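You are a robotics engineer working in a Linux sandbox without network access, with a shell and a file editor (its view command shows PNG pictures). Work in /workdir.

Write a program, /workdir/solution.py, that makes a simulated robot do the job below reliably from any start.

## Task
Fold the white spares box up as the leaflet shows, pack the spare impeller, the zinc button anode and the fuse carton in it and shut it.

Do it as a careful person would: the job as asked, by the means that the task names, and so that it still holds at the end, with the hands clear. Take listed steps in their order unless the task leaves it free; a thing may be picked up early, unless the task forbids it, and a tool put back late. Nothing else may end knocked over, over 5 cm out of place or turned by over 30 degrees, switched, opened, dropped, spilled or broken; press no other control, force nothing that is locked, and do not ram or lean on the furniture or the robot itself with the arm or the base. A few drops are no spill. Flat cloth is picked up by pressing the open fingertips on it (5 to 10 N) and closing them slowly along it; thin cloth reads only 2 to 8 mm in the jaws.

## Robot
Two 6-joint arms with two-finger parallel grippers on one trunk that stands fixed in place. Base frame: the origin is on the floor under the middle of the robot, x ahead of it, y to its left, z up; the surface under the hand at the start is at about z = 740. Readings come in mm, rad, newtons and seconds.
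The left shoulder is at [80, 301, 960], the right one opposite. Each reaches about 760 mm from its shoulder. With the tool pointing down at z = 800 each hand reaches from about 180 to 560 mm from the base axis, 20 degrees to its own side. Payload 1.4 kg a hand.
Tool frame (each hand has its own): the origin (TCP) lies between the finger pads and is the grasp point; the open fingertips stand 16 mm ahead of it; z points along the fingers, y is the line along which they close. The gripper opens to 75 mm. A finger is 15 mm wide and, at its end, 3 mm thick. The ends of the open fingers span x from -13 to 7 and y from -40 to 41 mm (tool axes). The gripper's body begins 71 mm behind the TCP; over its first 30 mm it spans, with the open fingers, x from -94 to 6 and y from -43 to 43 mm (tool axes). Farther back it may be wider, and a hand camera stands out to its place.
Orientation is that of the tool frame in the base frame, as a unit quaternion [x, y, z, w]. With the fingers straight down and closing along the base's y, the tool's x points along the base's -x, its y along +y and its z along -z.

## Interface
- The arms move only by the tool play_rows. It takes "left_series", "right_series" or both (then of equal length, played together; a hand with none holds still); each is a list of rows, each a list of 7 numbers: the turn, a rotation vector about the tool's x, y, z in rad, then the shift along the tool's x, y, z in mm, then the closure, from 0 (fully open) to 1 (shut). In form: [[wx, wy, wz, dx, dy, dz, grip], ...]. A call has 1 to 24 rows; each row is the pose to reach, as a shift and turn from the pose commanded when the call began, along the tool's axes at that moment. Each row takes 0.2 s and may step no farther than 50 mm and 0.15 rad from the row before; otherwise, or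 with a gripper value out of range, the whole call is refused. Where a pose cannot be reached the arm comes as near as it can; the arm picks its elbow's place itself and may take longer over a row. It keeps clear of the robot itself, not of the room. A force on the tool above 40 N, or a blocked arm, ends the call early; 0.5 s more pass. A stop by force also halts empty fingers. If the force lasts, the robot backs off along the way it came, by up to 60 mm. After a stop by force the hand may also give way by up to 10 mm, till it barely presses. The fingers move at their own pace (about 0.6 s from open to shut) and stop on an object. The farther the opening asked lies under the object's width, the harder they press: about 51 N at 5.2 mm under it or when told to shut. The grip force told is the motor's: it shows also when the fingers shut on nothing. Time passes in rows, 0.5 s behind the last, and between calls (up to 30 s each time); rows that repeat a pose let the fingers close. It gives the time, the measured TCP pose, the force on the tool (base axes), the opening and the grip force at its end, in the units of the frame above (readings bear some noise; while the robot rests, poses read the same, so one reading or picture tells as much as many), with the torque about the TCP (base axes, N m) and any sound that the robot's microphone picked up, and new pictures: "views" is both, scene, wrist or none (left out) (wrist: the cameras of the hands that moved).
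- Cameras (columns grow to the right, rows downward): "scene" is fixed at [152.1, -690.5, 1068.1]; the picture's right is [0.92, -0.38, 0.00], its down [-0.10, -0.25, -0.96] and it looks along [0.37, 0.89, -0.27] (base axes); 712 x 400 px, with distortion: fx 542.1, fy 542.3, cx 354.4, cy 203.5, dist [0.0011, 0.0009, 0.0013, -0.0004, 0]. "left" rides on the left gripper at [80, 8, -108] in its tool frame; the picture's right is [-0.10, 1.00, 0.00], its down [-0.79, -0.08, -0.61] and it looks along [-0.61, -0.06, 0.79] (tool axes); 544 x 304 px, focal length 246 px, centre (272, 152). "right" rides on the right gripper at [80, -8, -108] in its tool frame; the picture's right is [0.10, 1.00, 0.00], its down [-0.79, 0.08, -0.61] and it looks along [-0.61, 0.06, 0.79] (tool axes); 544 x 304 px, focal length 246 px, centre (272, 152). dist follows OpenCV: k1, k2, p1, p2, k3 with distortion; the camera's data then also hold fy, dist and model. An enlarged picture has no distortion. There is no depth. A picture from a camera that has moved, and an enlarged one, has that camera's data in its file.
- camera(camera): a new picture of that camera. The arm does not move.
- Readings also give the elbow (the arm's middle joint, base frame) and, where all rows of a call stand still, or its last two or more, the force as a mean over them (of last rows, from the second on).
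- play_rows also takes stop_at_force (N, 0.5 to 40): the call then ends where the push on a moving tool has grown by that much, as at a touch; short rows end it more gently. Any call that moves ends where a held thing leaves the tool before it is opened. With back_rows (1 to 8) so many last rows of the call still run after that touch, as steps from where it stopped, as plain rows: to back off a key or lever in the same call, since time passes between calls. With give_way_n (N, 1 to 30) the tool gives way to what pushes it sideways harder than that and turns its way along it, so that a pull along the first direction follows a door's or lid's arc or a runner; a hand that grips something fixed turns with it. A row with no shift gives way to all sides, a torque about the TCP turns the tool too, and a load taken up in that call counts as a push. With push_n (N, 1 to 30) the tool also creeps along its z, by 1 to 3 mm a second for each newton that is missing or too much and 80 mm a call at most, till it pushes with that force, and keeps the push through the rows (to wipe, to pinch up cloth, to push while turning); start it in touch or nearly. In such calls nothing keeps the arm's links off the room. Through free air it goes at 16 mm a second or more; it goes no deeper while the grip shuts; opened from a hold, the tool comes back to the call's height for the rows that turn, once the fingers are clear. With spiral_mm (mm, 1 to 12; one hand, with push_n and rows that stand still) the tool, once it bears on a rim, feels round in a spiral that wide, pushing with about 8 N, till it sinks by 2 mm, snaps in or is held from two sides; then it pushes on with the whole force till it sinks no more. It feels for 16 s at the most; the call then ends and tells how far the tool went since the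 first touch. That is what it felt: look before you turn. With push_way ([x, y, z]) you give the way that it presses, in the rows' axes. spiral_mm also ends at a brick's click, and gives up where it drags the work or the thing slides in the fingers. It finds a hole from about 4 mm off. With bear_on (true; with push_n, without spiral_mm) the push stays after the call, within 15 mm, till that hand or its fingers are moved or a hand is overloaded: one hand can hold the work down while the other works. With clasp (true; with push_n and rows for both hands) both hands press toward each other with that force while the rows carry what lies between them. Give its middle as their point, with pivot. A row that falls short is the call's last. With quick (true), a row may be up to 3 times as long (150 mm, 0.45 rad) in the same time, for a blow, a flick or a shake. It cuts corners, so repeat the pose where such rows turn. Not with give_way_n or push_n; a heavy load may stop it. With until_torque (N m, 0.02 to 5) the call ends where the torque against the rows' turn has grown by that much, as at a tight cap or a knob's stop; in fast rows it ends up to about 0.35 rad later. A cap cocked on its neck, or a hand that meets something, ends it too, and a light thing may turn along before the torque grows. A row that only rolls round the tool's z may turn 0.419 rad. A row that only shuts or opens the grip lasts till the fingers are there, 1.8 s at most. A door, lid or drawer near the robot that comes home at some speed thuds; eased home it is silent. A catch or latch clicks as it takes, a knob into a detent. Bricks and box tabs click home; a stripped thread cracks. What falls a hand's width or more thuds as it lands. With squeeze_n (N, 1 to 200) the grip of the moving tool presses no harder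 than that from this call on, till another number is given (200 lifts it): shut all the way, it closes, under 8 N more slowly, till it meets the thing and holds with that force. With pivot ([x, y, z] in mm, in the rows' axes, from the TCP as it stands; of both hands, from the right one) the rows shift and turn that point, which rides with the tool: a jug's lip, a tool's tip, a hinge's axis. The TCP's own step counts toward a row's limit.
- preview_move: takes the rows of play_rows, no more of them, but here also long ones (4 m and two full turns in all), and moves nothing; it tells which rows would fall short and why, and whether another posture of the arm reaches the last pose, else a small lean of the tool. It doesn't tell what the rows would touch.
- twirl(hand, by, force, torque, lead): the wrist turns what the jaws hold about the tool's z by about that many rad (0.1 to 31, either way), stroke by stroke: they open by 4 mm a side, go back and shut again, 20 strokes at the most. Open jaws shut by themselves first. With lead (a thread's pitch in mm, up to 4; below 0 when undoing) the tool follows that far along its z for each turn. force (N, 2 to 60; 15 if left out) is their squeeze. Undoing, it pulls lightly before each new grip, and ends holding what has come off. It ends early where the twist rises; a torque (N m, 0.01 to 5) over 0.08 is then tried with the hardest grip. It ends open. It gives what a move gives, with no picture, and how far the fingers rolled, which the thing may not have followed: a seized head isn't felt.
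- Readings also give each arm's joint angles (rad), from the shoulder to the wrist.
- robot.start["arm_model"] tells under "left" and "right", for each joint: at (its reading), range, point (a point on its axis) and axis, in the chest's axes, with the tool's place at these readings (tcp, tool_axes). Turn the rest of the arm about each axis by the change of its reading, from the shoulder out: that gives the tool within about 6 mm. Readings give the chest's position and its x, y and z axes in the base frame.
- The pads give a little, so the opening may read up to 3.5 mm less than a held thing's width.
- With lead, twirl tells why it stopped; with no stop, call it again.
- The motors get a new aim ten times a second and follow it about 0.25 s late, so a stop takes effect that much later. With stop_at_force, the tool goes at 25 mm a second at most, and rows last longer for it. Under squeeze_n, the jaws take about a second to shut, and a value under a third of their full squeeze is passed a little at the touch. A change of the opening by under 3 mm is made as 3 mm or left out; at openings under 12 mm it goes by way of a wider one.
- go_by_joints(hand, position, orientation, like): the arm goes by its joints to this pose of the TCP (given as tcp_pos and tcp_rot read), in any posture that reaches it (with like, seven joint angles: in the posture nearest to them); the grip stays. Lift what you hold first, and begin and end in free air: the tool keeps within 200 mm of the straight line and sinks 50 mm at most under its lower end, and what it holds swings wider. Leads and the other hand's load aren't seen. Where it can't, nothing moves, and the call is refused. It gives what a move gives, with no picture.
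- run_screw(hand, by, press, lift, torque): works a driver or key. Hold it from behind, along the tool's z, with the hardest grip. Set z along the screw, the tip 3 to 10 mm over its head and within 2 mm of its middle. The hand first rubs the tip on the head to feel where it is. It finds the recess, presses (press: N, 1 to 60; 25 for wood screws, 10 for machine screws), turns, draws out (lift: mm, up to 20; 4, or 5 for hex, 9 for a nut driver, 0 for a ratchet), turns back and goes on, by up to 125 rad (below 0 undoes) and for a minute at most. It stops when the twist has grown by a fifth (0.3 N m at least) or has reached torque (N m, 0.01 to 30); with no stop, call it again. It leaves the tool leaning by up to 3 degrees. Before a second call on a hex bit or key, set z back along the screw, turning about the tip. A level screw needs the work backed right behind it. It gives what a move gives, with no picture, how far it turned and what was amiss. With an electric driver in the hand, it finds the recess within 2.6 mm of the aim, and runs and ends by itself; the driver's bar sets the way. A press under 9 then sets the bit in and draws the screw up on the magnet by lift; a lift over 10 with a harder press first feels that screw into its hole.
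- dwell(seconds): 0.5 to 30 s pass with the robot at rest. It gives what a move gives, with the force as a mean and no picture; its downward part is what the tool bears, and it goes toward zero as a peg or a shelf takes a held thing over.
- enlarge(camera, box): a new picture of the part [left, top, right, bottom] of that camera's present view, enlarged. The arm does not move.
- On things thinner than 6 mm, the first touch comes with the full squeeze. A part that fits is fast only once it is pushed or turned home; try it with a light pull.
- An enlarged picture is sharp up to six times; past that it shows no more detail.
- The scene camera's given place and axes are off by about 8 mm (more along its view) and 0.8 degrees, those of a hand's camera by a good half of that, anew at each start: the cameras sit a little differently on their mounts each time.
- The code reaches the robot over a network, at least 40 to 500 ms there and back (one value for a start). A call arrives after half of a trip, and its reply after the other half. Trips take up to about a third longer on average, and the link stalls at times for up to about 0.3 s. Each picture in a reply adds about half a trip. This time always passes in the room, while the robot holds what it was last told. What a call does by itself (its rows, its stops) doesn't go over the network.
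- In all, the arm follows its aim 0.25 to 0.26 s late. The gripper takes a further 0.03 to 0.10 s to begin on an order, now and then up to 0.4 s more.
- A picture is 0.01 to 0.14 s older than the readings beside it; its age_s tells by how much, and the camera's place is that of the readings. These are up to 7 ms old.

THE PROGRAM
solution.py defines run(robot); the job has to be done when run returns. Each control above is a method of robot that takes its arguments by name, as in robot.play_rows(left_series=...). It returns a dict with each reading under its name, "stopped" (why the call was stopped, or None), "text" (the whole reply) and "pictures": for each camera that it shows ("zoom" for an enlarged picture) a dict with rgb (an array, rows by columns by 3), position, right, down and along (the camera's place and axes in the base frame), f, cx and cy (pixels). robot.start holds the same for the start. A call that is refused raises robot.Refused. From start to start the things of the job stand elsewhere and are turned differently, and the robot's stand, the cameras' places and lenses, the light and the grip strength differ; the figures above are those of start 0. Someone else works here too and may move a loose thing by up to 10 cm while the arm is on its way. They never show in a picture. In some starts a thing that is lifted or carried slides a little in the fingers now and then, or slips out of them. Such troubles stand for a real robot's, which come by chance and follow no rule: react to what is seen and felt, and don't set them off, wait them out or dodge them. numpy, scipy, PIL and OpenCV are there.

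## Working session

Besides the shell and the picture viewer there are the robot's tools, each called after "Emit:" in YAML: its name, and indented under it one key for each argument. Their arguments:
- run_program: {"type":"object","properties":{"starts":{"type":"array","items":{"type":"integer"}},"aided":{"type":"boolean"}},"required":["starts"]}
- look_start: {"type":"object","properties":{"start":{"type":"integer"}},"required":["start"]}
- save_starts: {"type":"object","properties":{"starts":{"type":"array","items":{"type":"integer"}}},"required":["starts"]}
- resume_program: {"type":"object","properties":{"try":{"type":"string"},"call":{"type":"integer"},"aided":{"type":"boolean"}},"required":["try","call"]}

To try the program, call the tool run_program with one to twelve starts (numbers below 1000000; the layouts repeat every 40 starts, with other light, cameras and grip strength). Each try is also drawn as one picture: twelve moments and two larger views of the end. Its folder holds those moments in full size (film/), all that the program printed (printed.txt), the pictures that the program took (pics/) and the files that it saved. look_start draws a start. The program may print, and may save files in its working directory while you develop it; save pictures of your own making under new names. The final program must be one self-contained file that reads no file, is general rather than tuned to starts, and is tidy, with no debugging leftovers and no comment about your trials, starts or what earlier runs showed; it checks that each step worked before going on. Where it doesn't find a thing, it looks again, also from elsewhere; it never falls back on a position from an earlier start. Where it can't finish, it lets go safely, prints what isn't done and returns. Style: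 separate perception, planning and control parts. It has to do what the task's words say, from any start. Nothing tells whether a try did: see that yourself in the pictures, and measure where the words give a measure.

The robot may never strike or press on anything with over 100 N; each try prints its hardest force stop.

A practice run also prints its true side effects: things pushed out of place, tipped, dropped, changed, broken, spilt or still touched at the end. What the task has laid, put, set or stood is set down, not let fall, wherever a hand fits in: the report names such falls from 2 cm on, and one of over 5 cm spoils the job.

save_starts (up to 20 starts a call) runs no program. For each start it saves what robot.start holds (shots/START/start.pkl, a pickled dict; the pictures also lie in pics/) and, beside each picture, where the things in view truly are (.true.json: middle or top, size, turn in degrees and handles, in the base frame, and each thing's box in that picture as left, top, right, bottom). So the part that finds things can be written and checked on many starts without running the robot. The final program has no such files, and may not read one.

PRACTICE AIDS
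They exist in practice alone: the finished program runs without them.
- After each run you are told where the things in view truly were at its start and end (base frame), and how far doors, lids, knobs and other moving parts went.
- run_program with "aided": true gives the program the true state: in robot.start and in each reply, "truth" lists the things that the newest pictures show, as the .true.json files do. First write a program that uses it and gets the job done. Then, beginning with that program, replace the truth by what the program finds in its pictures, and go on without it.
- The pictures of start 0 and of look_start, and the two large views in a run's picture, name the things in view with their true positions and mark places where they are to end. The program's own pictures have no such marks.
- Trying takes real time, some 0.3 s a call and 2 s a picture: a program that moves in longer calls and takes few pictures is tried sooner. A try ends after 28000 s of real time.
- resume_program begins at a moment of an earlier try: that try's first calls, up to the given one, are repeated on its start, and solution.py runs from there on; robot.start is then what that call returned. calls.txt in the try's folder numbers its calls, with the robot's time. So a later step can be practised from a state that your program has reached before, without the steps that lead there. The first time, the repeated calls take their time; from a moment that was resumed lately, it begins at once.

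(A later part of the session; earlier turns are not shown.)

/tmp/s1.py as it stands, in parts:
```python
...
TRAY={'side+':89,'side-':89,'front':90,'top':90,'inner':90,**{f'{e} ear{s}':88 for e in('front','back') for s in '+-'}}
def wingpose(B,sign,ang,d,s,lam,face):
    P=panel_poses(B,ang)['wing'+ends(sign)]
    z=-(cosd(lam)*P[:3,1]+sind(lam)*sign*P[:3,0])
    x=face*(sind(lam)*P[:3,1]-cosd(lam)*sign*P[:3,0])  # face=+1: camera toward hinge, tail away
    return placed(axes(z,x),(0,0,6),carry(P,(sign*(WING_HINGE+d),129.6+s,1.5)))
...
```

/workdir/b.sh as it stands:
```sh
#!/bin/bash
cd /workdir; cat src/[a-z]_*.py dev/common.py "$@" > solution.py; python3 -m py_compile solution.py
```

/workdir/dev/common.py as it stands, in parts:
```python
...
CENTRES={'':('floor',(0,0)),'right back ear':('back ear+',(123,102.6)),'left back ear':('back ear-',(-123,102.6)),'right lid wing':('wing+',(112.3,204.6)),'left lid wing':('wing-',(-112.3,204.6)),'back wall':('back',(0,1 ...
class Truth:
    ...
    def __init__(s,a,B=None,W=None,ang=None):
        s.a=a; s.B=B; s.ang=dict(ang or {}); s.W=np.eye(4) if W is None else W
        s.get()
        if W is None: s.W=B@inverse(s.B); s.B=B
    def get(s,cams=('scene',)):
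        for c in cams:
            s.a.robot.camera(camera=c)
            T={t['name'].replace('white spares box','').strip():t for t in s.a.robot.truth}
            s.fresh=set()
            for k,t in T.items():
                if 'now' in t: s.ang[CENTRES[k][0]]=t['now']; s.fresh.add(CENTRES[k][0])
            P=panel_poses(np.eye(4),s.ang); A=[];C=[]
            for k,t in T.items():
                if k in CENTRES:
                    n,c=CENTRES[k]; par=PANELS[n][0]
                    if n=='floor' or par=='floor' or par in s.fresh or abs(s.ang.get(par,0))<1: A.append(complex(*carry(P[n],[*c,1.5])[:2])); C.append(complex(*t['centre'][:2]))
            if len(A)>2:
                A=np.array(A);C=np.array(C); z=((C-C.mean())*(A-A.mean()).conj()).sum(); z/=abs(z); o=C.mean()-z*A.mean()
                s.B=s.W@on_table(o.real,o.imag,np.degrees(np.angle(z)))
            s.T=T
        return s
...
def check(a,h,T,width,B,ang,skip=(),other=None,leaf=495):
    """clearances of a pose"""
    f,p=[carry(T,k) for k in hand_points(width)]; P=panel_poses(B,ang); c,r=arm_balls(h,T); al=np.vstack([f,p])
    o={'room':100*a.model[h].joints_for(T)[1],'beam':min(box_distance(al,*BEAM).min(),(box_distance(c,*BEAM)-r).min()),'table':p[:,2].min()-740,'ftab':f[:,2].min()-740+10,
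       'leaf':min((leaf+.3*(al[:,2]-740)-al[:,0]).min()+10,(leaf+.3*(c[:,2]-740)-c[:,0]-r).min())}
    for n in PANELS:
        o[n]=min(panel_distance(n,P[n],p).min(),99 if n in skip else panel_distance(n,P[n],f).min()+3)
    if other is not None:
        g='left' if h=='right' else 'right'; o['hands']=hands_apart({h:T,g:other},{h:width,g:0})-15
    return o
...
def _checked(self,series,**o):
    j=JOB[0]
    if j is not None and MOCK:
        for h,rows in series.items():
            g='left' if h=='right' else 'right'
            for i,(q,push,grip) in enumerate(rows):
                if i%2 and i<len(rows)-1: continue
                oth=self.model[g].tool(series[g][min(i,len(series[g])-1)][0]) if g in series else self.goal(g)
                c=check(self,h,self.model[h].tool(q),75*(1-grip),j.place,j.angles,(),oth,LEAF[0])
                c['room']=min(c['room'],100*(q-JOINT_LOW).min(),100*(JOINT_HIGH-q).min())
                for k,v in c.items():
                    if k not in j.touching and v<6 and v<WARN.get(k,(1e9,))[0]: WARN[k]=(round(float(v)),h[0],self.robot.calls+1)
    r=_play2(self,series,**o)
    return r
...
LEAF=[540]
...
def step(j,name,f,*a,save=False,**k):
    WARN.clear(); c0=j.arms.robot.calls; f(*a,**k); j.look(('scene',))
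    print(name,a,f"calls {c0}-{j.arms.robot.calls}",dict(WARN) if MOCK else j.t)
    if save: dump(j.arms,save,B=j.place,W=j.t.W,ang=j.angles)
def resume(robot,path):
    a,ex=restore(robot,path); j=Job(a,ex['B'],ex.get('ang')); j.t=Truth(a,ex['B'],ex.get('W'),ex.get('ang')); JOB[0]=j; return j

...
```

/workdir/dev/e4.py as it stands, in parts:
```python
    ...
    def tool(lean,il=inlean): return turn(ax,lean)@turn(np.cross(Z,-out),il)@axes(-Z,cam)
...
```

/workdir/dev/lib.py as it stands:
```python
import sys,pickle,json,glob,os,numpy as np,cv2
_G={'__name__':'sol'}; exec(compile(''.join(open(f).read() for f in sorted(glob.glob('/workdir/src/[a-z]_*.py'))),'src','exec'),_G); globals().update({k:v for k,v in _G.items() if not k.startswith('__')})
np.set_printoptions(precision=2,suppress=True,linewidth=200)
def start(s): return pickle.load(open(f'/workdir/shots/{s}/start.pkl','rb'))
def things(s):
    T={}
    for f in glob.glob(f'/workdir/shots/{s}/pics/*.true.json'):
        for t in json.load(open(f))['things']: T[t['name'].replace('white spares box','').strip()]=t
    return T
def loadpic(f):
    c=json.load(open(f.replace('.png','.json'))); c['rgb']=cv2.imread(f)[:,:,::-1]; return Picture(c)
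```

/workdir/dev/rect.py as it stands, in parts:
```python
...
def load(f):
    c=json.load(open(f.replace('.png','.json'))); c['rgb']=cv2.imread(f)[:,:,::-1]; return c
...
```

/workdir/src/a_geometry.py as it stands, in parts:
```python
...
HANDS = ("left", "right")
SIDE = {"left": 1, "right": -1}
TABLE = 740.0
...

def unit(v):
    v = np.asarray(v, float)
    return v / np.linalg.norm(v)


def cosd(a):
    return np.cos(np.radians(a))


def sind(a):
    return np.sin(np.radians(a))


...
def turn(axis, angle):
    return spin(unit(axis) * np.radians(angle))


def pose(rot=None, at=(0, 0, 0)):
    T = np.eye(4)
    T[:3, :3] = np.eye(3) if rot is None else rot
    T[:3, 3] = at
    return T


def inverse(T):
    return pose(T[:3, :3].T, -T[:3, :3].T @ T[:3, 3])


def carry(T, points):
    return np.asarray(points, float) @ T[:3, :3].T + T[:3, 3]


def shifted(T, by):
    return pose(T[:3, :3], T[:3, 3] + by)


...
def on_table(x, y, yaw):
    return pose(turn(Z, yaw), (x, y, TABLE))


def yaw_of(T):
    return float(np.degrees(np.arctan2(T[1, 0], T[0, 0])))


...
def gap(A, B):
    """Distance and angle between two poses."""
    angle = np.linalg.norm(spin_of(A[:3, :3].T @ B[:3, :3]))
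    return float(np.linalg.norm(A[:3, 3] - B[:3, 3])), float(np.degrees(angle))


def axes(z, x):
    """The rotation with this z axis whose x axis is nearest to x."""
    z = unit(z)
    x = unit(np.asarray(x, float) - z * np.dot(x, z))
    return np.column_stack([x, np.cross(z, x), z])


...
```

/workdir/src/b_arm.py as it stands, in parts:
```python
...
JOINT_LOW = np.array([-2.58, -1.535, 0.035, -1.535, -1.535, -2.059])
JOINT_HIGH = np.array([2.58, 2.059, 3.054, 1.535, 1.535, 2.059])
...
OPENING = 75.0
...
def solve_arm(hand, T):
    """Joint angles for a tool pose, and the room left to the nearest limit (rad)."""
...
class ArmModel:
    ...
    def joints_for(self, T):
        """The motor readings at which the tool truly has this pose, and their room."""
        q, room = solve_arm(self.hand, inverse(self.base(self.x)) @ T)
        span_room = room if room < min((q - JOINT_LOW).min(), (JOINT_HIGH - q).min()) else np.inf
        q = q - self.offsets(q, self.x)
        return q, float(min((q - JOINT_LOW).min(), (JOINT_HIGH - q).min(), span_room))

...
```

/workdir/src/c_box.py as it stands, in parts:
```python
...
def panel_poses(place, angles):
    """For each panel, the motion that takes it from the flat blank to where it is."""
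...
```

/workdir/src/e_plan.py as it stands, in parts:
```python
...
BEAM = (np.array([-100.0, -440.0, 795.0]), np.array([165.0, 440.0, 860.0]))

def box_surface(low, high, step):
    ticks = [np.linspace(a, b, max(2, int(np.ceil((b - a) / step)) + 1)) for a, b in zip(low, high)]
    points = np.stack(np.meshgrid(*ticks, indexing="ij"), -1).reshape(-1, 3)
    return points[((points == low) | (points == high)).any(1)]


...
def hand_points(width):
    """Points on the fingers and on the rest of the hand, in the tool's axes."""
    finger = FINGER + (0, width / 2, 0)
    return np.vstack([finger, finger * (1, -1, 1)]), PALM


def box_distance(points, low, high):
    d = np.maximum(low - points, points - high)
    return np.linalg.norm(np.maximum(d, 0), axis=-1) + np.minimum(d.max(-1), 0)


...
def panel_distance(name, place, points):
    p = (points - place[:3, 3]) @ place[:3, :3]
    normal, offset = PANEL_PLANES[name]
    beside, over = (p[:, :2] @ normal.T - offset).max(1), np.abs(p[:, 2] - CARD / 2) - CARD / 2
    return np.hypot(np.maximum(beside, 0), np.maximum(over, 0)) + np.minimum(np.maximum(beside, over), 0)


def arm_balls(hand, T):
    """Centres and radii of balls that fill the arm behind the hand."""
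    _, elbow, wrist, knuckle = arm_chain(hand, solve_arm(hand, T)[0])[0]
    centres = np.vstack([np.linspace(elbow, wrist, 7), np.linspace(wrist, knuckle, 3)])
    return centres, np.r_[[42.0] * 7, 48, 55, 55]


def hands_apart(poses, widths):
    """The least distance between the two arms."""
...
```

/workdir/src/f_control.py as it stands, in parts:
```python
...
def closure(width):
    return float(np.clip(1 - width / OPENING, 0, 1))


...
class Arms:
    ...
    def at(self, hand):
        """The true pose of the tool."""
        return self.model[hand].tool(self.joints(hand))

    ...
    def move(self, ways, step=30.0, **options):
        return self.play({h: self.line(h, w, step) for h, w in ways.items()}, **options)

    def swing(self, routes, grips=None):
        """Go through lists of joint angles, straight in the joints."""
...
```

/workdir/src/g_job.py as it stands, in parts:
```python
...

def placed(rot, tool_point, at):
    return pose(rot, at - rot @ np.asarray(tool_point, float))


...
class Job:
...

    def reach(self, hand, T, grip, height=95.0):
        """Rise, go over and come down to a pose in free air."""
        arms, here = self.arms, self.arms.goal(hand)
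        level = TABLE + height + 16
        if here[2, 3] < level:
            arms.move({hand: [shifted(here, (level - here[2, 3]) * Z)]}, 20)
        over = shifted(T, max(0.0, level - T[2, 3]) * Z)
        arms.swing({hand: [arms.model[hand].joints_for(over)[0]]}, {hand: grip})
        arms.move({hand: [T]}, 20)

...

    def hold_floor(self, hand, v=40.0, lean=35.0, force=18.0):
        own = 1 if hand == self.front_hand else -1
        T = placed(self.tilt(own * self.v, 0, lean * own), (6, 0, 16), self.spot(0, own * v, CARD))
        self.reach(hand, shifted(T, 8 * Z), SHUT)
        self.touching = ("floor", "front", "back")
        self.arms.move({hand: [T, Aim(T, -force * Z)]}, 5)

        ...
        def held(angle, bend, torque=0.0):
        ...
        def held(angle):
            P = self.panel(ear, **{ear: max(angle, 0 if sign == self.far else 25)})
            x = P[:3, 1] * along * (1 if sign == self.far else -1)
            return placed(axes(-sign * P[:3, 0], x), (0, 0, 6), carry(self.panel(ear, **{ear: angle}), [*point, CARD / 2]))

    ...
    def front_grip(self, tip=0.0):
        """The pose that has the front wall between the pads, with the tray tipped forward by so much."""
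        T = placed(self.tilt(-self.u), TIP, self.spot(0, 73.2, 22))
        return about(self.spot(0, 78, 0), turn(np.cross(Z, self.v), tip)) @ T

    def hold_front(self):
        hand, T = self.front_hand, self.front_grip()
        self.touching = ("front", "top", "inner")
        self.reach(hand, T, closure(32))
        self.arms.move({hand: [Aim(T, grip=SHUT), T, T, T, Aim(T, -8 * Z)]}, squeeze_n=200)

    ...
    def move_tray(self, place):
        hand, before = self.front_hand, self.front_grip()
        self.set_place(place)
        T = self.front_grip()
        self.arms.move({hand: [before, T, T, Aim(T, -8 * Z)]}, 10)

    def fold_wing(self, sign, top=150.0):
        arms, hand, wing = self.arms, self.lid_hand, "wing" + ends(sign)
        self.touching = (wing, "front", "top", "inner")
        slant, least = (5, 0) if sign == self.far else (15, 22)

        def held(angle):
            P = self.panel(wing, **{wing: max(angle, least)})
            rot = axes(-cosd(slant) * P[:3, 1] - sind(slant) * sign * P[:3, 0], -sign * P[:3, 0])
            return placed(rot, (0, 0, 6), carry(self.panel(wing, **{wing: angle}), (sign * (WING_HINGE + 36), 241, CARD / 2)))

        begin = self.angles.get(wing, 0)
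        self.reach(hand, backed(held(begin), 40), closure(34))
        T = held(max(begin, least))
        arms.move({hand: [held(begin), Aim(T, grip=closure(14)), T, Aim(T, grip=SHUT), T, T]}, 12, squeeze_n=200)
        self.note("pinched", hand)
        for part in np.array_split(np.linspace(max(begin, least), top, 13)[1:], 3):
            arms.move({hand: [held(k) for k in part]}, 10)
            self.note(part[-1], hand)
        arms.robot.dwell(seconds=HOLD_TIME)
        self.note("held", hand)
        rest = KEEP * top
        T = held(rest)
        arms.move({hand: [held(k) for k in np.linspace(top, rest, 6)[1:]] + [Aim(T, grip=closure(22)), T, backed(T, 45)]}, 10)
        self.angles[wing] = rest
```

```bash
cd /workdir && cat >> src/e_plan.py <<'E'

LEAFLET_SIZE, LEAFLET_LEAN = (420.0, 297.0), 30.0
MARGIN = {"beam": 24.0, "table": 10.0, "leaflet": 18.0, "things": 12.0, "arm": 22.0, "joints": 1.0}


def leaflet_distance(stand, points):
    """Distance from the wedge that the leaflet and its prop fill."""
    x, y, z = carry(inverse(stand), points).T
    width, length = LEAFLET_SIZE
    return np.max([z * sind(LEAFLET_LEAN) - x * cosd(LEAFLET_LEAN), np.abs(y) - width / 2 - 10,
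                   z - length * cosd(LEAFLET_LEAN)], 0)


def placed(rot, tool_point, at):
    return pose(rot, at - rot @ np.asarray(tool_point, float))


def backed(T, by):
    return shifted(T, -by * T[:3, 2])


def ends(sign):
    return "+" if sign > 0 else "-"


class Layout:
    """Where the box and the things around it are, and the poses that follow from that."""

    def __init__(self, place):
        self.angles, self.leaflet, self.things = {}, None, []
        self.set_place(place)

    def set_place(self, place):
        """u points away from the robot across the box, v from the lid to the front wall."""
        self.place, self.far = place, int(np.sign(place[0, 0]))
        self.u, self.v = self.far * place[:3, 0], -place[:3, 1]
        self.front_hand, self.lid_hand = HANDS if self.v[1] > 0 else HANDS[::-1]

    def spot(self, u, v, z):
        return self.place[:3, 3] + u * self.u + v * self.v + z * Z

    def tilt(self, camera, lean_u=0.0, lean_v=0.0):
        """A tool pointing down with its camera to that side, its top then leant along u and v."""
        return turn(np.cross(Z, self.v), lean_v) @ turn(np.cross(Z, self.u), lean_u) @ axes(-Z, camera)

    def panel(self, name, **changes):
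        return panel_poses(self.place, {**self.angles, **changes})[name]

    def clearances(self, hand, T, width, panels, other=None):
        """How far an arm keeps from each obstacle, beyond the margin that it needs."""
        points = carry(T, np.vstack(hand_points(width)))
        centres, radii = arm_balls(hand, T)
        points, radii = np.vstack([points, centres]), np.r_[np.zeros(len(points)), radii]
        found = {"beam": box_distance(points, *BEAM), "table": points[:, 2] - TABLE}
        if self.leaflet is not None:
            found["leaflet"] = leaflet_distance(self.leaflet, points)
        if self.things:
            found["things"] = np.min([np.maximum(np.linalg.norm(points[:, :2] - centre[:2], axis=1) - radius,
                                                 points[:, 2] - TABLE - height) for centre, radius, height in self.things], 0)
        found.update({name: panel_distance(name, P, points) for name, P in panels.items()})
        out = {name: float((d - radii).min()) - MARGIN.get(name, 10.0) for name, d in found.items()}
        if other is not None:
            out["arm"] = hands_apart({hand: T, opposite(hand): other[0]}, {hand: width, opposite(hand): other[1]}) - MARGIN["arm"]
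        return out

    def route(self, model, start, goal, width, other):
        """Joint angles to pass through from start to goal, as clear of everything as the two ends allow."""
        panels = panel_poses(self.place, self.angles)
        tools = [model.tool(q) for q in (start, goal)]
        at_ends = [self.clearances(model.hand, T, width, panels, other) for T in tools]
        known = {}

        def leg(a, b):
            key = a.tobytes() + b.tobytes()
            if key not in known:
                worst = 0.0
                for q in np.linspace(a, b, 3 + int(np.abs(b - a).max() / 0.07))[1:]:
                    T = model.tool(q)
                    away = [0.15 * gap(T, end)[0] for end in tools]
                    for name, c in self.clearances(model.hand, T, width, panels, other).items():
                        worst = min(worst, c - min(0.0, *(e[name] + d - 2 for e, d in zip(at_ends, away))))
                known[key] = worst
            return known[key]

        def stops(T):
            poses = [backed(T, 50), shifted(T, 60 * Z), shifted(backed(T, 40), 60 * Z), shifted(T, 120 * Z)]
            return [[]] + [[q] for q, room in map(model.joints_for, poses) if room > 0]

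        def cost(way):
            return sum(np.abs(b - a).max() + 0.2 for a, b in zip(way, way[1:]))

        chance = np.random.default_rng(0)
        middles = [np.clip((start + goal) / 2 + chance.normal([0, -0.25, -0.1, 0, 0, 0], 0.3), JOINT_LOW + 0.05, JOINT_HIGH - 0.05)
                   for _ in range(12)]
        ways = [[start, *a, *m, *b, goal] for a in stops(tools[0]) for b in stops(tools[1])
                for m in [[]] + [[q] for q in middles + [PARK[model.hand]]]]
        best, best_score = None, -np.inf
        for way in sorted(ways, key=cost):
            score = 0.0
            for a, b in zip(way, way[1:]):
                score = min(score, leg(a, b)) if score > best_score else score
            if score > best_score:
                best, best_score = way, score
            if best_score >= 0:
                break
        return best[1:], best_score
E
python3 - <<'E'
import re
s=open('/workdir/src/g_job.py').read()
a=s.index("def placed("); b=s.index("    def reach(")
s=s[:a]+'''class Job(Layout):
    def __init__(self, arms, place, angles=None):
        super().__init__(place)
        self.arms, self.angles = arms, dict(angles or {})
        self.touching = ()

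'''+s[b:]
a=s.index("    def reach("); b=s.index("    def hold_floor(")
s=s[:a]+'''    def travel(self, hand, q, grip=None):
        """Take a hand through free air to these joint angles."""
        arms, other = self.arms, opposite(hand)
        grip = arms.grip[hand] if grip is None else grip
        width = OPENING * (1 - min(grip, arms.grip[hand]))
        way, score = self.route(arms.model[hand], arms.wanted[hand], q, width, (arms.at(other), arms.width(other)))
        if score < 0:
            print("tight route", hand, round(score, 1))
        arms.swing({hand: way}, {hand: grip})

    def reach(self, hand, T, grip, by=25.0):
        """Come to a pose in free air, along the fingers for the last part."""
        self.travel(hand, self.arms.model[hand].joints_for(backed(T, by))[0], grip)
        self.arms.move({hand: [T]}, 15)

    def park(self, hand):
        self.travel(hand, PARK[hand])

'''+s[b:]
s=s.replace("self.reach(hand, backed(held(begin), 40), closure(34))","self.reach(hand, backed(held(begin), 25), closure(34), 15)")
s=s.replace("self.reach(hand, T, closure(32))","self.reach(hand, T, closure(32), 55)")
open('/workdir/src/g_job.py','w').write(s)
s=open('/workdir/src/a_geometry.py').read()
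s=s.replace('''def unit(v):''','''def opposite(hand):
    return HANDS[1 - HANDS.index(hand)]


def unit(v):''')
open('/workdir/src/a_geometry.py','w').write(s)
s=open('/workdir/src/e_plan.py').read()
s=s.replace('''

def box_surface''','''
PARK = {hand: np.array([SIDE[hand] * 0.9, 0.0, 1.6, 1.4, 0.0, 0.0]) for hand in HANDS}


def box_surface''',1)
open('/workdir/src/e_plan.py','w').write(s)
s=open('/workdir/dev/common.py').read()
s=s.replace("(leaf+.3*(al[:,2]-740)-al[:,0]).min()+10,(leaf+.3*(c[:,2]-740)-c[:,0]-r).min())","(leaf+.57*(al[:,2]-740)-al[:,0]).min()*.87-5,((leaf+.57*(c[:,2]-740)-c[:,0])*.87-r).min())")
s=s.replace("(box_distance(c,*BEAM)-r).min()),'table'","(box_distance(c,*BEAM)-r).min())-18,'table'")
s=s.replace("JOB[0]=j; return j","JOB[0]=j; j.leaflet=on_table(LEAF[0],50,0); return j")
open('/workdir/dev/common.py','w').write(s)
E
cat > dev/e11.py <<'E'
def run(robot):
    j=resume(robot,'/workdir/runs/039_start35/lid.pkl'); F,L=j.front_hand,j.lid_hand; a=j.arms
    j.touching=('front','top','inner')
    step(j,'move',lambda:j.move_tray(on_table(395,110,180)))
    step(j,'wing',j.fold_wing,-j.far,save='wing1')
    step(j,'move',lambda:j.move_tray(on_table(365,110,166)))
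    step(j,'wing',j.fold_wing,j.far,save='wings')
E
./b.sh dev/e11.py; time python3 dev/mock.py 35
```

```text
move () calls 322-323 {'front ear+': (4, 'l', 323)}
MOCK step too long right 69.31882826948232 12.10271049044851
MOCK step too long right 66.37400107645097 17.837817413733
MOCK step too long right 50.791521904418374 7.763797730850088
MOCK step too long right 54.53980318747057 8.491362384742562
wing (1,) calls 323-332 {'room': (-67, 'r', 327), 'beam': (-62, 'r', 327), 'flap': (-1, 'r', 330)}
DUMP wing1 332
move () calls 332-333 {}
wing (-1,) calls 333-341 {'flap': (-1, 'r', 339)}
DUMP wings 341
real	0m3.360s
user	0m3.307s
sys	0m0.216s
```

```bash
cd /workdir && cat > /tmp/s2.py <<'E'
exec(open('/tmp/s1.py').read().split("if __name__")[0])
B=on_table(395,110,180); j=Job(a,B,TRAY); h=j.lid_hand; H=j.front_grip()
d=pickle.load(open('/workdir/runs/039_start35/lid.pkl','rb')); print(d['extra']['ang'], d['model']['right']['x'][:6]*57.3)
for th in(0,10,22,30,40,50,60,80):
    T=wingpose(B,1,{**TRAY,'back':39,'lid':16.5,'wing+':th},36,111,15,1); print(th,T[:3,3],solve_arm(h,T))
E
python3 /tmp/s2.py
```

```text
{'back': 0.0, 'side+': 89.3, 'side-': 89.3, 'back ear+': 87.1, 'back ear-': 87.1, 'front': 89.6, 'lid': 16.5, 'top': 89.7, 'front ear+': 89.5, 'front ear-': 89.5, 'wing+': 0.0, 'inner': 90.9, 'wing-': 0.0, 'flap': 0.9} [-0.1  0.5 -0.   2.  -0.5 -2.9]
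0 [265.3 -73.9 871.2] (array([ 0.9, -0.3,  2.8,  0. ,  0.2, -2.1]), -0.0810684340376211)
10 [265.9 -68.5 874.9] (array([ 0.9, -0.3,  2.7,  0.1,  0.1, -1.9]), 0.12312736000824875)
22 [268.1 -62.3 879.1] (array([ 0.9, -0.2,  2.6,  0.2,  0.1, -1.7]), 0.34639795199511947)
30 [270.4 -58.4 881.8] (array([ 1. , -0.1,  2.5,  0.3,  0.1, -1.6]), 0.48334542413898673)
40 [274.1 -54.  884.8] (array([ 0.9, -0.1,  2.4,  0.4,  0.1, -1.4]), 0.6427886869384534)
50 [278.8 -50.2 887.5] (array([ 0.9, -0. ,  2.3,  0.5,  0.1, -1.3]), 0.7811504483210836)
60 [284.1 -47.1 889.6] (array([ 0.9,  0.1,  2.2,  0.5,  0.1, -1.1]), 0.8864690111256861)
80 [296.4 -43.4 892.1] (array([ 0.8,  0.2,  2. ,  0.7,  0.2, -0.9]), 0.8386398169968377)
```

```bash
cd /workdir && python3 - <<'E'
s=open('dev/common.py').read()
a=s.index("            P=panel_poses(np.eye(4),s.ang); A=[];C=[]"); b=s.index("            s.T=T")
s=s[:a]+'''            seen=[(CENTRES[k],t['centre']) for k,t in T.items() if k in CENTRES]
            free=[n for n in('back','lid','side+','side-','front','top') if n not in s.fresh]
            if len(seen)>2:
                B0=inverse(s.W)@s.B; x0=np.r_[B0[:2,3],yaw_of(B0),[s.ang.get(n,0) for n in free]]
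                def f(x):
                    P=panel_poses(on_table(*x[:3]),{**s.ang,**dict(zip(free,x[3:]))})
                    return np.r_[np.concatenate([carry(P[n],[*c,1.5])-q for (n,c),q in seen]),0.05*(x-x0)]
                x=least_squares(f,x0).x; s.B=s.W@on_table(*x[:3]); s.ang.update(zip(free,map(float,x[3:])))
'''+s[b:]
s=s.replace("""        s.get()
        if W is None""","""        s.get()
        if W is None""")
s=s.replace("JOB[0]=j; j.leaflet","JOB[0]=j; j.angles=dict(j.t.ang); j.leaflet")
open('dev/common.py','w').write(s)
E
sed -i "s/    j.touching=('front','top','inner')/    j.touching=('front','top','inner'); j.angles['back']=39/" dev/e11.py
./b.sh dev/e11.py; time python3 dev/mock.py 35
```

```text
move () calls 322-323 {}
wing (1,) calls 323-332 {'beam': (-14, 'r', 327), 'flap': (-1, 'r', 332)}
DUMP wing1 332
move () calls 332-333 {}
wing (-1,) calls 333-341 {'flap': (-1, 'r', 341)}
DUMP wings 341
real	0m1.022s
user	0m1.146s
sys	0m0.067s
```

```bash
cd /workdir && cat > /tmp/s2.py <<'E'
exec(open('/tmp/s1.py').read().split("if __name__")[0])
B=on_table(395,110,180); j=Job(a,B,TRAY); h=j.lid_hand; H=j.front_grip()
for th in(0,22,40):
    T=wingpose(B,1,{**TRAY,'back':39,'lid':16.5,'wing+':th},36,111,15,1)
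    p=np.vstack(hand_points(34)); d=box_distance(carry(T,p),*BEAM); i=d.argmin(); print(th,d[i],p[i],carry(T,p[i])); c,r=arm_balls(h,T); print(box_distance(c,*BEAM)-r)
E
python3 /tmp/s2.py
```

```text
0 7.212118500728593 [-95.   38.7 -48. ] [ 161.2 -118.1  867.2]
[311.5 284.9 258.3 231.7 205.  178.4 151.8 145.8 109.   80. ]
22 37.13465132126494 [-72.9  35.4 -40. ] [180.  -75.6 894. ]
[317.2 294.6 271.9 249.3 226.7 204.1 181.5 175.5 137.3 107. ]
40 60.397083985975016 [-72.9  35.4 -40. ] [189.5 -44.8 915.2]
[321.1 301.4 281.8 262.1 242.4 222.8 204.3 198.3 159.7 129.2]
```

```bash
cd /workdir && sed -i "s/WARN\[k\]=(round(float(v)),h\[0\],self.robot.calls+1)/WARN[k]=(round(float(v)),h[0],self.robot.calls+1,i)/" dev/common.py && ./b.sh dev/e11.py && sed -i 's/^                c=check(self,h,self.model\[h\].tool(q).*/&\n                if self.robot.calls==326: print(i,self.model[h].tool(q)[:3].ravel(),q,c["beam"],j.angles.get("back"))/' solution.py && python3 dev/mock.py 35
```

```text
move () calls 322-323 {}
0 [   0.9   -0.4    0.2  261.3   -0.4   -0.6    0.7 -110.1   -0.1   -0.7   -0.7  860.3] [ 0.7 -0.4  2.9 -0.2  0.4 -1.7] -4.417044212575435 39
2 [  0.9  -0.4   0.2 265.4  -0.4  -0.6   0.7 -98.6  -0.1  -0.7  -0.7 849. ] [ 0.8 -0.3  2.9 -0.3  0.4 -1.7] -13.782472190614271 39
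4 [  0.9  -0.4   0.2 268.   -0.4  -0.6   0.7 -90.1  -0.1  -0.7  -0.7 859.5] [ 0.8 -0.3  2.9 -0.3  0.3 -1.7] 0.5556212100615312 39
6 [  0.9  -0.4   0.2 268.   -0.4  -0.6   0.7 -90.1  -0.1  -0.7  -0.7 859.5] [ 0.8 -0.3  2.9 -0.3  0.3 -1.7] 0.5556212100615312 39
8 [  0.9  -0.4   0.2 268.   -0.4  -0.6   0.7 -90.1  -0.1  -0.7  -0.7 859.5] [ 0.8 -0.3  2.9 -0.3  0.3 -1.7] 0.5556212100615312 39
wing (1,) calls 323-332 {'beam': (-14, 'r', 327, 2), 'flap': (-1, 'r', 332, 0)}
DUMP wing1 332
move () calls 332-333 {}
wing (-1,) calls 333-341 {'flap': (-1, 'r', 341, 0)}
DUMP wings 341
```

```bash
cd /workdir && sed -i "s/j.angles=dict(j.t.ang); j.leaflet/j.angles=j.angles if MOCK else dict(j.t.ang); j.leaflet/" dev/common.py && ./b.sh dev/e11.py && python3 dev/mock.py 35
```

```text
move () calls 322-323 {'front ear+': (4, 'l', 323, 0)}
wing (1,) calls 323-332 {'flap': (-1, 'r', 330, 6)}
DUMP wing1 332
move () calls 332-333 {}
wing (-1,) calls 333-341 {'flap': (-1, 'r', 339, 11)}
DUMP wings 341
```

Emit:
resume_program:
  try: "039_start35"
  call: 321
  aided: true

```text
start 35: the program ran to its end; ended at 838 s after 34 calls; force stops 0; side effects: spares box front is still touched; spares box inner is still touched; picture: runs/040_start35/film.png
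truly, at the start (base frame, mm): white spares box middle [354.0, 55.0, 741.0], turned -178.0 degrees; spare impeller middle [314.0, 360.0, 751.0], turned 137.0 degrees; white spares box inside top [354.0, 53.0, 743.0], turned -178.0 degrees; zinc button anode middle [408.0, 293.0, 750.0], turned 128.0 degrees; fuse carton middle [422.0, -425.0, 750.0], turned 141.0 degrees; white spares box right back ear middle [234.0, -52.0, 741.0], turned to 0.0 degrees (shut 90.0, open 0.0); white spares box right lid wing middle [248.0, -153.0, 741.0], turned to 0.0 degrees (shut 90.0, open 0.0); white spares box back wall middle [357.0, -48.0, 741.0], turned to -0.0 degrees (shut 90.0, open 0.0); white spares box lid middle [361.0, -146.0, 741.0], turned to 0.0 degrees (shut 90.0, open 0.0); white spares box right side middle [231.0, 51.0, 741.0], turned to -0.0 degrees (shut 90.0, open 0.0); white spares box inner wall middle [348.0, 217.0, 741.0], turned to -0.0 degrees (shut 90.0, open 0.0); white spares box wall top middle [349.0, 188.0, 741.0], turned to -0.0 degrees (shut 90.0, open 0.0); white spares box front wall middle [350.0, 158.0, 741.0], turned to -0.0 degrees (shut 90.0, open 0.0); white spares box right front ear middle [227.0, 153.0, 741.0], turned to -0.0 degrees (shut 90.0, open 0.0); white spares box lid flap middle [364.0, -240.0, 741.0], turned to 0.0 degrees (shut 90.0, open 0.0); white spares box left back ear middle [480.0, -43.0, 741.0], turned to 0.0 degrees (shut 90.0, open 0.0)
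truly, at the end (base frame, mm): white spares box middle [363.0, 123.0, 741.0], turned 166.0 degrees; spare impeller middle [314.0, 360.0, 751.0], turned 137.0 degrees; white spares box inside top [363.0, 121.0, 743.0], turned 166.0 degrees; fuse carton middle [422.0, -425.0, 750.0], turned 141.0 degrees; white spares box inner wall middle [380.0, 191.0, 768.0], turned to 91.0 degrees (shut 90.0, open 0.0); white spares box front wall middle [381.0, 198.0, 768.0], turned to 89.6 degrees (shut 90.0, open 0.0); white spares box wall top middle [381.0, 194.0, 795.0], turned to 89.5 degrees (shut 90.0, open 0.0); white spares box left front ear middle [446.0, 178.0, 768.0], turned to 89.6 degrees (shut 90.0, open 0.0); white spares box left lid wing middle [416.0, -47.0, 842.0], turned to 88.6 degrees (shut 90.0, open 0.0); white spares box lid flap middle [309.0, -98.0, 897.0], turned to -6.5 degrees (shut 90.0, open 0.0); white spares box right side middle [269.0, 146.0, 768.0], turned to 89.2 degrees (shut 90.0, open 0.0); white spares box left side middle [457.0, 100.0, 768.0], turned to 89.2 degrees (shut 90.0, open 0.0); white spares box lid middle [323.0, -38.0, 827.0], turned to 16.0 degrees (shut 90.0, open 0.0); white spares box right back ear middle [280.0, 67.0, 768.0], turned to 86.9 degrees (shut 90.0, open 0.0); white spares box left back ear middle [411.0, 34.0, 768.0], turned to 86.9 degrees (shut 90.0, open 0.0); white spares box back wall middle [339.0, 27.0, 757.0], turned to 34.5 degrees (shut 90.0, open 0.0)
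truly, parts that move: white spares box right back ear turns from 90 (shut) to 0 (open) degrees: 0 at the start, 0 to 89 on the way, 86.9 at the end; white spares box right lid wing turns from 90 (shut) to 0 (open) degrees: 0 at the start, 0 to 147.8 on the way, 88.3 at the end; white spares box back wall turns from 90 (shut) to 0 (open) degrees: -0 at the start, -1.3 to 81.1 on the way, 34.5 at the end; white spares box lid turns from 90 (shut) to 0 (open) degrees: 0 at the start, -0.3 to 23.2 on the way, 16 at the end; white spares box right side turns from 90 (shut) to 0 (open) degrees: -0 at the start, -0 to 89.3 on the way, 89.2 at the end; white spares box inner wall turns from 90 (shut) to 0 (open) degrees: -0 at the start, -0 to 91 on the way, 91 at the end; white spares box wall top turns from 90 (shut) to 0 (open) degrees: -0 at the start, -0 to 90.4 on the way, 89.5 at the end; white spares box front wall turns from 90 (shut) to 0 (open) degrees: -0 at the start, -0 to 90.4 on the way, 89.6 at the end
move () calls 322-324 [395 111 -180.0 t0] back=39? backE+=87 backE-=87 front=90 frontE+=90? frontE-=90? inner=91 lid=16 side+=89 side-=89 top=90
  pinched r [-123.8 -164.3  123.6] e[-0.6  1.8 -1.5] F[ 2.6  3.  -3.9] w2.2 [396 110 -179.6 t0] lid=18 wing+=22
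  64.66666666666666 r [-105.9 -149.2  133.1] e[ 0.6  2.4 -2.2] F[ 0.2  1.1 -1.6] w2.2 [396 110 -179.6 t0] lid=19 wing+=64
  107.33333333333333 r [ -80.2 -148.   133.5] e[ 2.1  2.2 -2.8] F[-0.2  0.3  1.2] w2.2 [396 110 -179.6 t0] lid=19 wing+=106
  150.0 r [ -61.2 -160.9  124.6] e[ 2.1  1.7 -3.1] F[ 0.6 -0.4  3.2] w2.2 [395 110 179.9 t0] b=36 flap=-9 lid=20 wing+=148
  held r [ -61.2 -160.9  124.6] e[ 2.1  1.7 -3.1] F[ 0.6 -0.4  3.2] w2.2 [395 110 179.9 t0] b=36 flap=-9 lid=19 wing+=148
wing (1,) calls 324-339 [395 110 179.9 t0] back=36 backE+=87 backE-=87 flap=-1 front=90 frontE+=90 frontE-=90? inner=91 lid=16 side+=89 side-=89 top=90 wing+=88
DUMP wing1 339
move () calls 339-341 [366 111 166.0 t0] back=36? backE+=87 backE-=87 flap=-1 front=90 frontE+=90 frontE-=90? inner=91 lid=16 side+=89 side-=89 top=90 wing+=88
  pinched r [ 122.8 -184.2  107.9] e[-4.3 -2.  -4.5] F[0.6 0.5 1.1] w2.2 [366 109 165.9 t0] lid=23
  50.0 r [ 111.9 -163.9  125. ] e[-2.7 -2.7 -4. ] F[0.5 0.7 0.6] w2.2 [365 109 165.9 t0] lid=19 wing-=48
  100.0 r [  85.5 -157.6  130.1] e[-0.3 -2.5 -3.7] F[0.2 1.3 0.5] w2.2 [365 109 165.7 t0] lid=18 wing-=99
  150.0 r [  62.5 -170.6  121.1] e[ 0.9 -2.  -2. ] F[0.2 1.8 0.2] w2.2 [364 109 165.3 t0] flap=-17 lid=18 wing-=148
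  held r [  62.5 -170.6  121.1] e[ 0.9 -2.  -2. ] F[0.2 1.8 0.2] w2.2 [364 109 165.2 t0] b=34 flap=-17 lid=18 wing-=148
wing (-1,) calls 341-355 [364 109 165.4 t0] back=34 backE+=87 backE-=87 flap=-6 front=90 frontE+=90? frontE-=90? inner=91 lid=16 side+=89 side-=89 top=90 wing+=88? wing-=89
DUMP wings 355
```

```bash
cd /workdir
cat > /tmp/s2.py <<'E'
exec(open('/tmp/s1.py').read().split("if __name__")[0])
def flappose(B,ang,lam,face,j):
    P=panel_poses(B,ang)['flap']; z=-(cosd(lam)*P[:3,1]-sind(lam)*j.u)
    return placed(axes(z,-face*j.u),(0,0,6),carry(P,(0,272.7+26,1.5)))
res=[]
for y0 in(-40,30,110):
 for de in(0,14):
  B=on_table(365,y0,180-de); j=Job(a,B,TRAY); h=j.lid_hand; H=j.front_grip()
  for face in(1,-1):
   for lam in(0,20,35,50):
        row=[]
        for th,al in((0,50),(40,48),(80,40),(100,32),(115,25),(130,20)):
            ang={**TRAY,'back':al*.7,'lid':al*.3,'flap':th,'wing+':88,'wing-':88}
            c=check(a,h,flappose(B,ang,lam,face,j),3,B,ang,('flap',),H,365+161); c['hands']+=15
            for n in('flap','lid'): c.pop(n)
            k=min(c,key=c.get); row.append((c[k],k))
        res.append((min(row[:5])[0],y0,de,face,lam,' '.join(f"{v:4.0f} {k[:5]:5s}" for v,k in row)))
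for r in sorted(res,reverse=True)[:14]: print(*r[1:])
E
python3 /tmp/s2.py
```

```text
-40 0 1 20   79 room    85 room    57 wing+   52 wing+   40 wing+   22 wing+
30 0 1 20   81 room    84 room    57 wing+   52 wing+   40 wing+   22 wing+
110 0 1 35   53 room    71 wing+   39 wing+   33 wing+   25 wing+   20 wing+
30 0 1 35   52 room    71 wing+   39 wing+   33 wing+   25 wing+   20 wing+
-40 0 1 35   62 room    68 room    39 wing+   33 wing+   25 wing+   20 wing+
-40 0 1 0   39 room    45 room    37 room    33 wing-   20 wing-    0 wing-
-40 14 1 0   63 room    51 room    29 room    24 room    20 wing-    0 wing-
110 0 1 20   78 room    79 room    40 room    28 room    20 room     0 room 
30 14 1 20   47 room    79 room    41 room    31 room    19 beam    11 room 
-40 14 1 20   56 room    78 room    57 wing+   33 beam    19 beam    14 beam 
110 0 1 50   31 room    49 beam    25 beam    18 beam    18 beam     6 wing+
30 0 1 50   26 room    49 beam    25 beam    18 beam    18 beam     6 wing+
-40 0 1 50   32 room    41 room    25 beam    18 beam    18 beam     6 wing+
30 0 1 0   58 room    44 room    21 room    14 room     9 room    -6 room 
```

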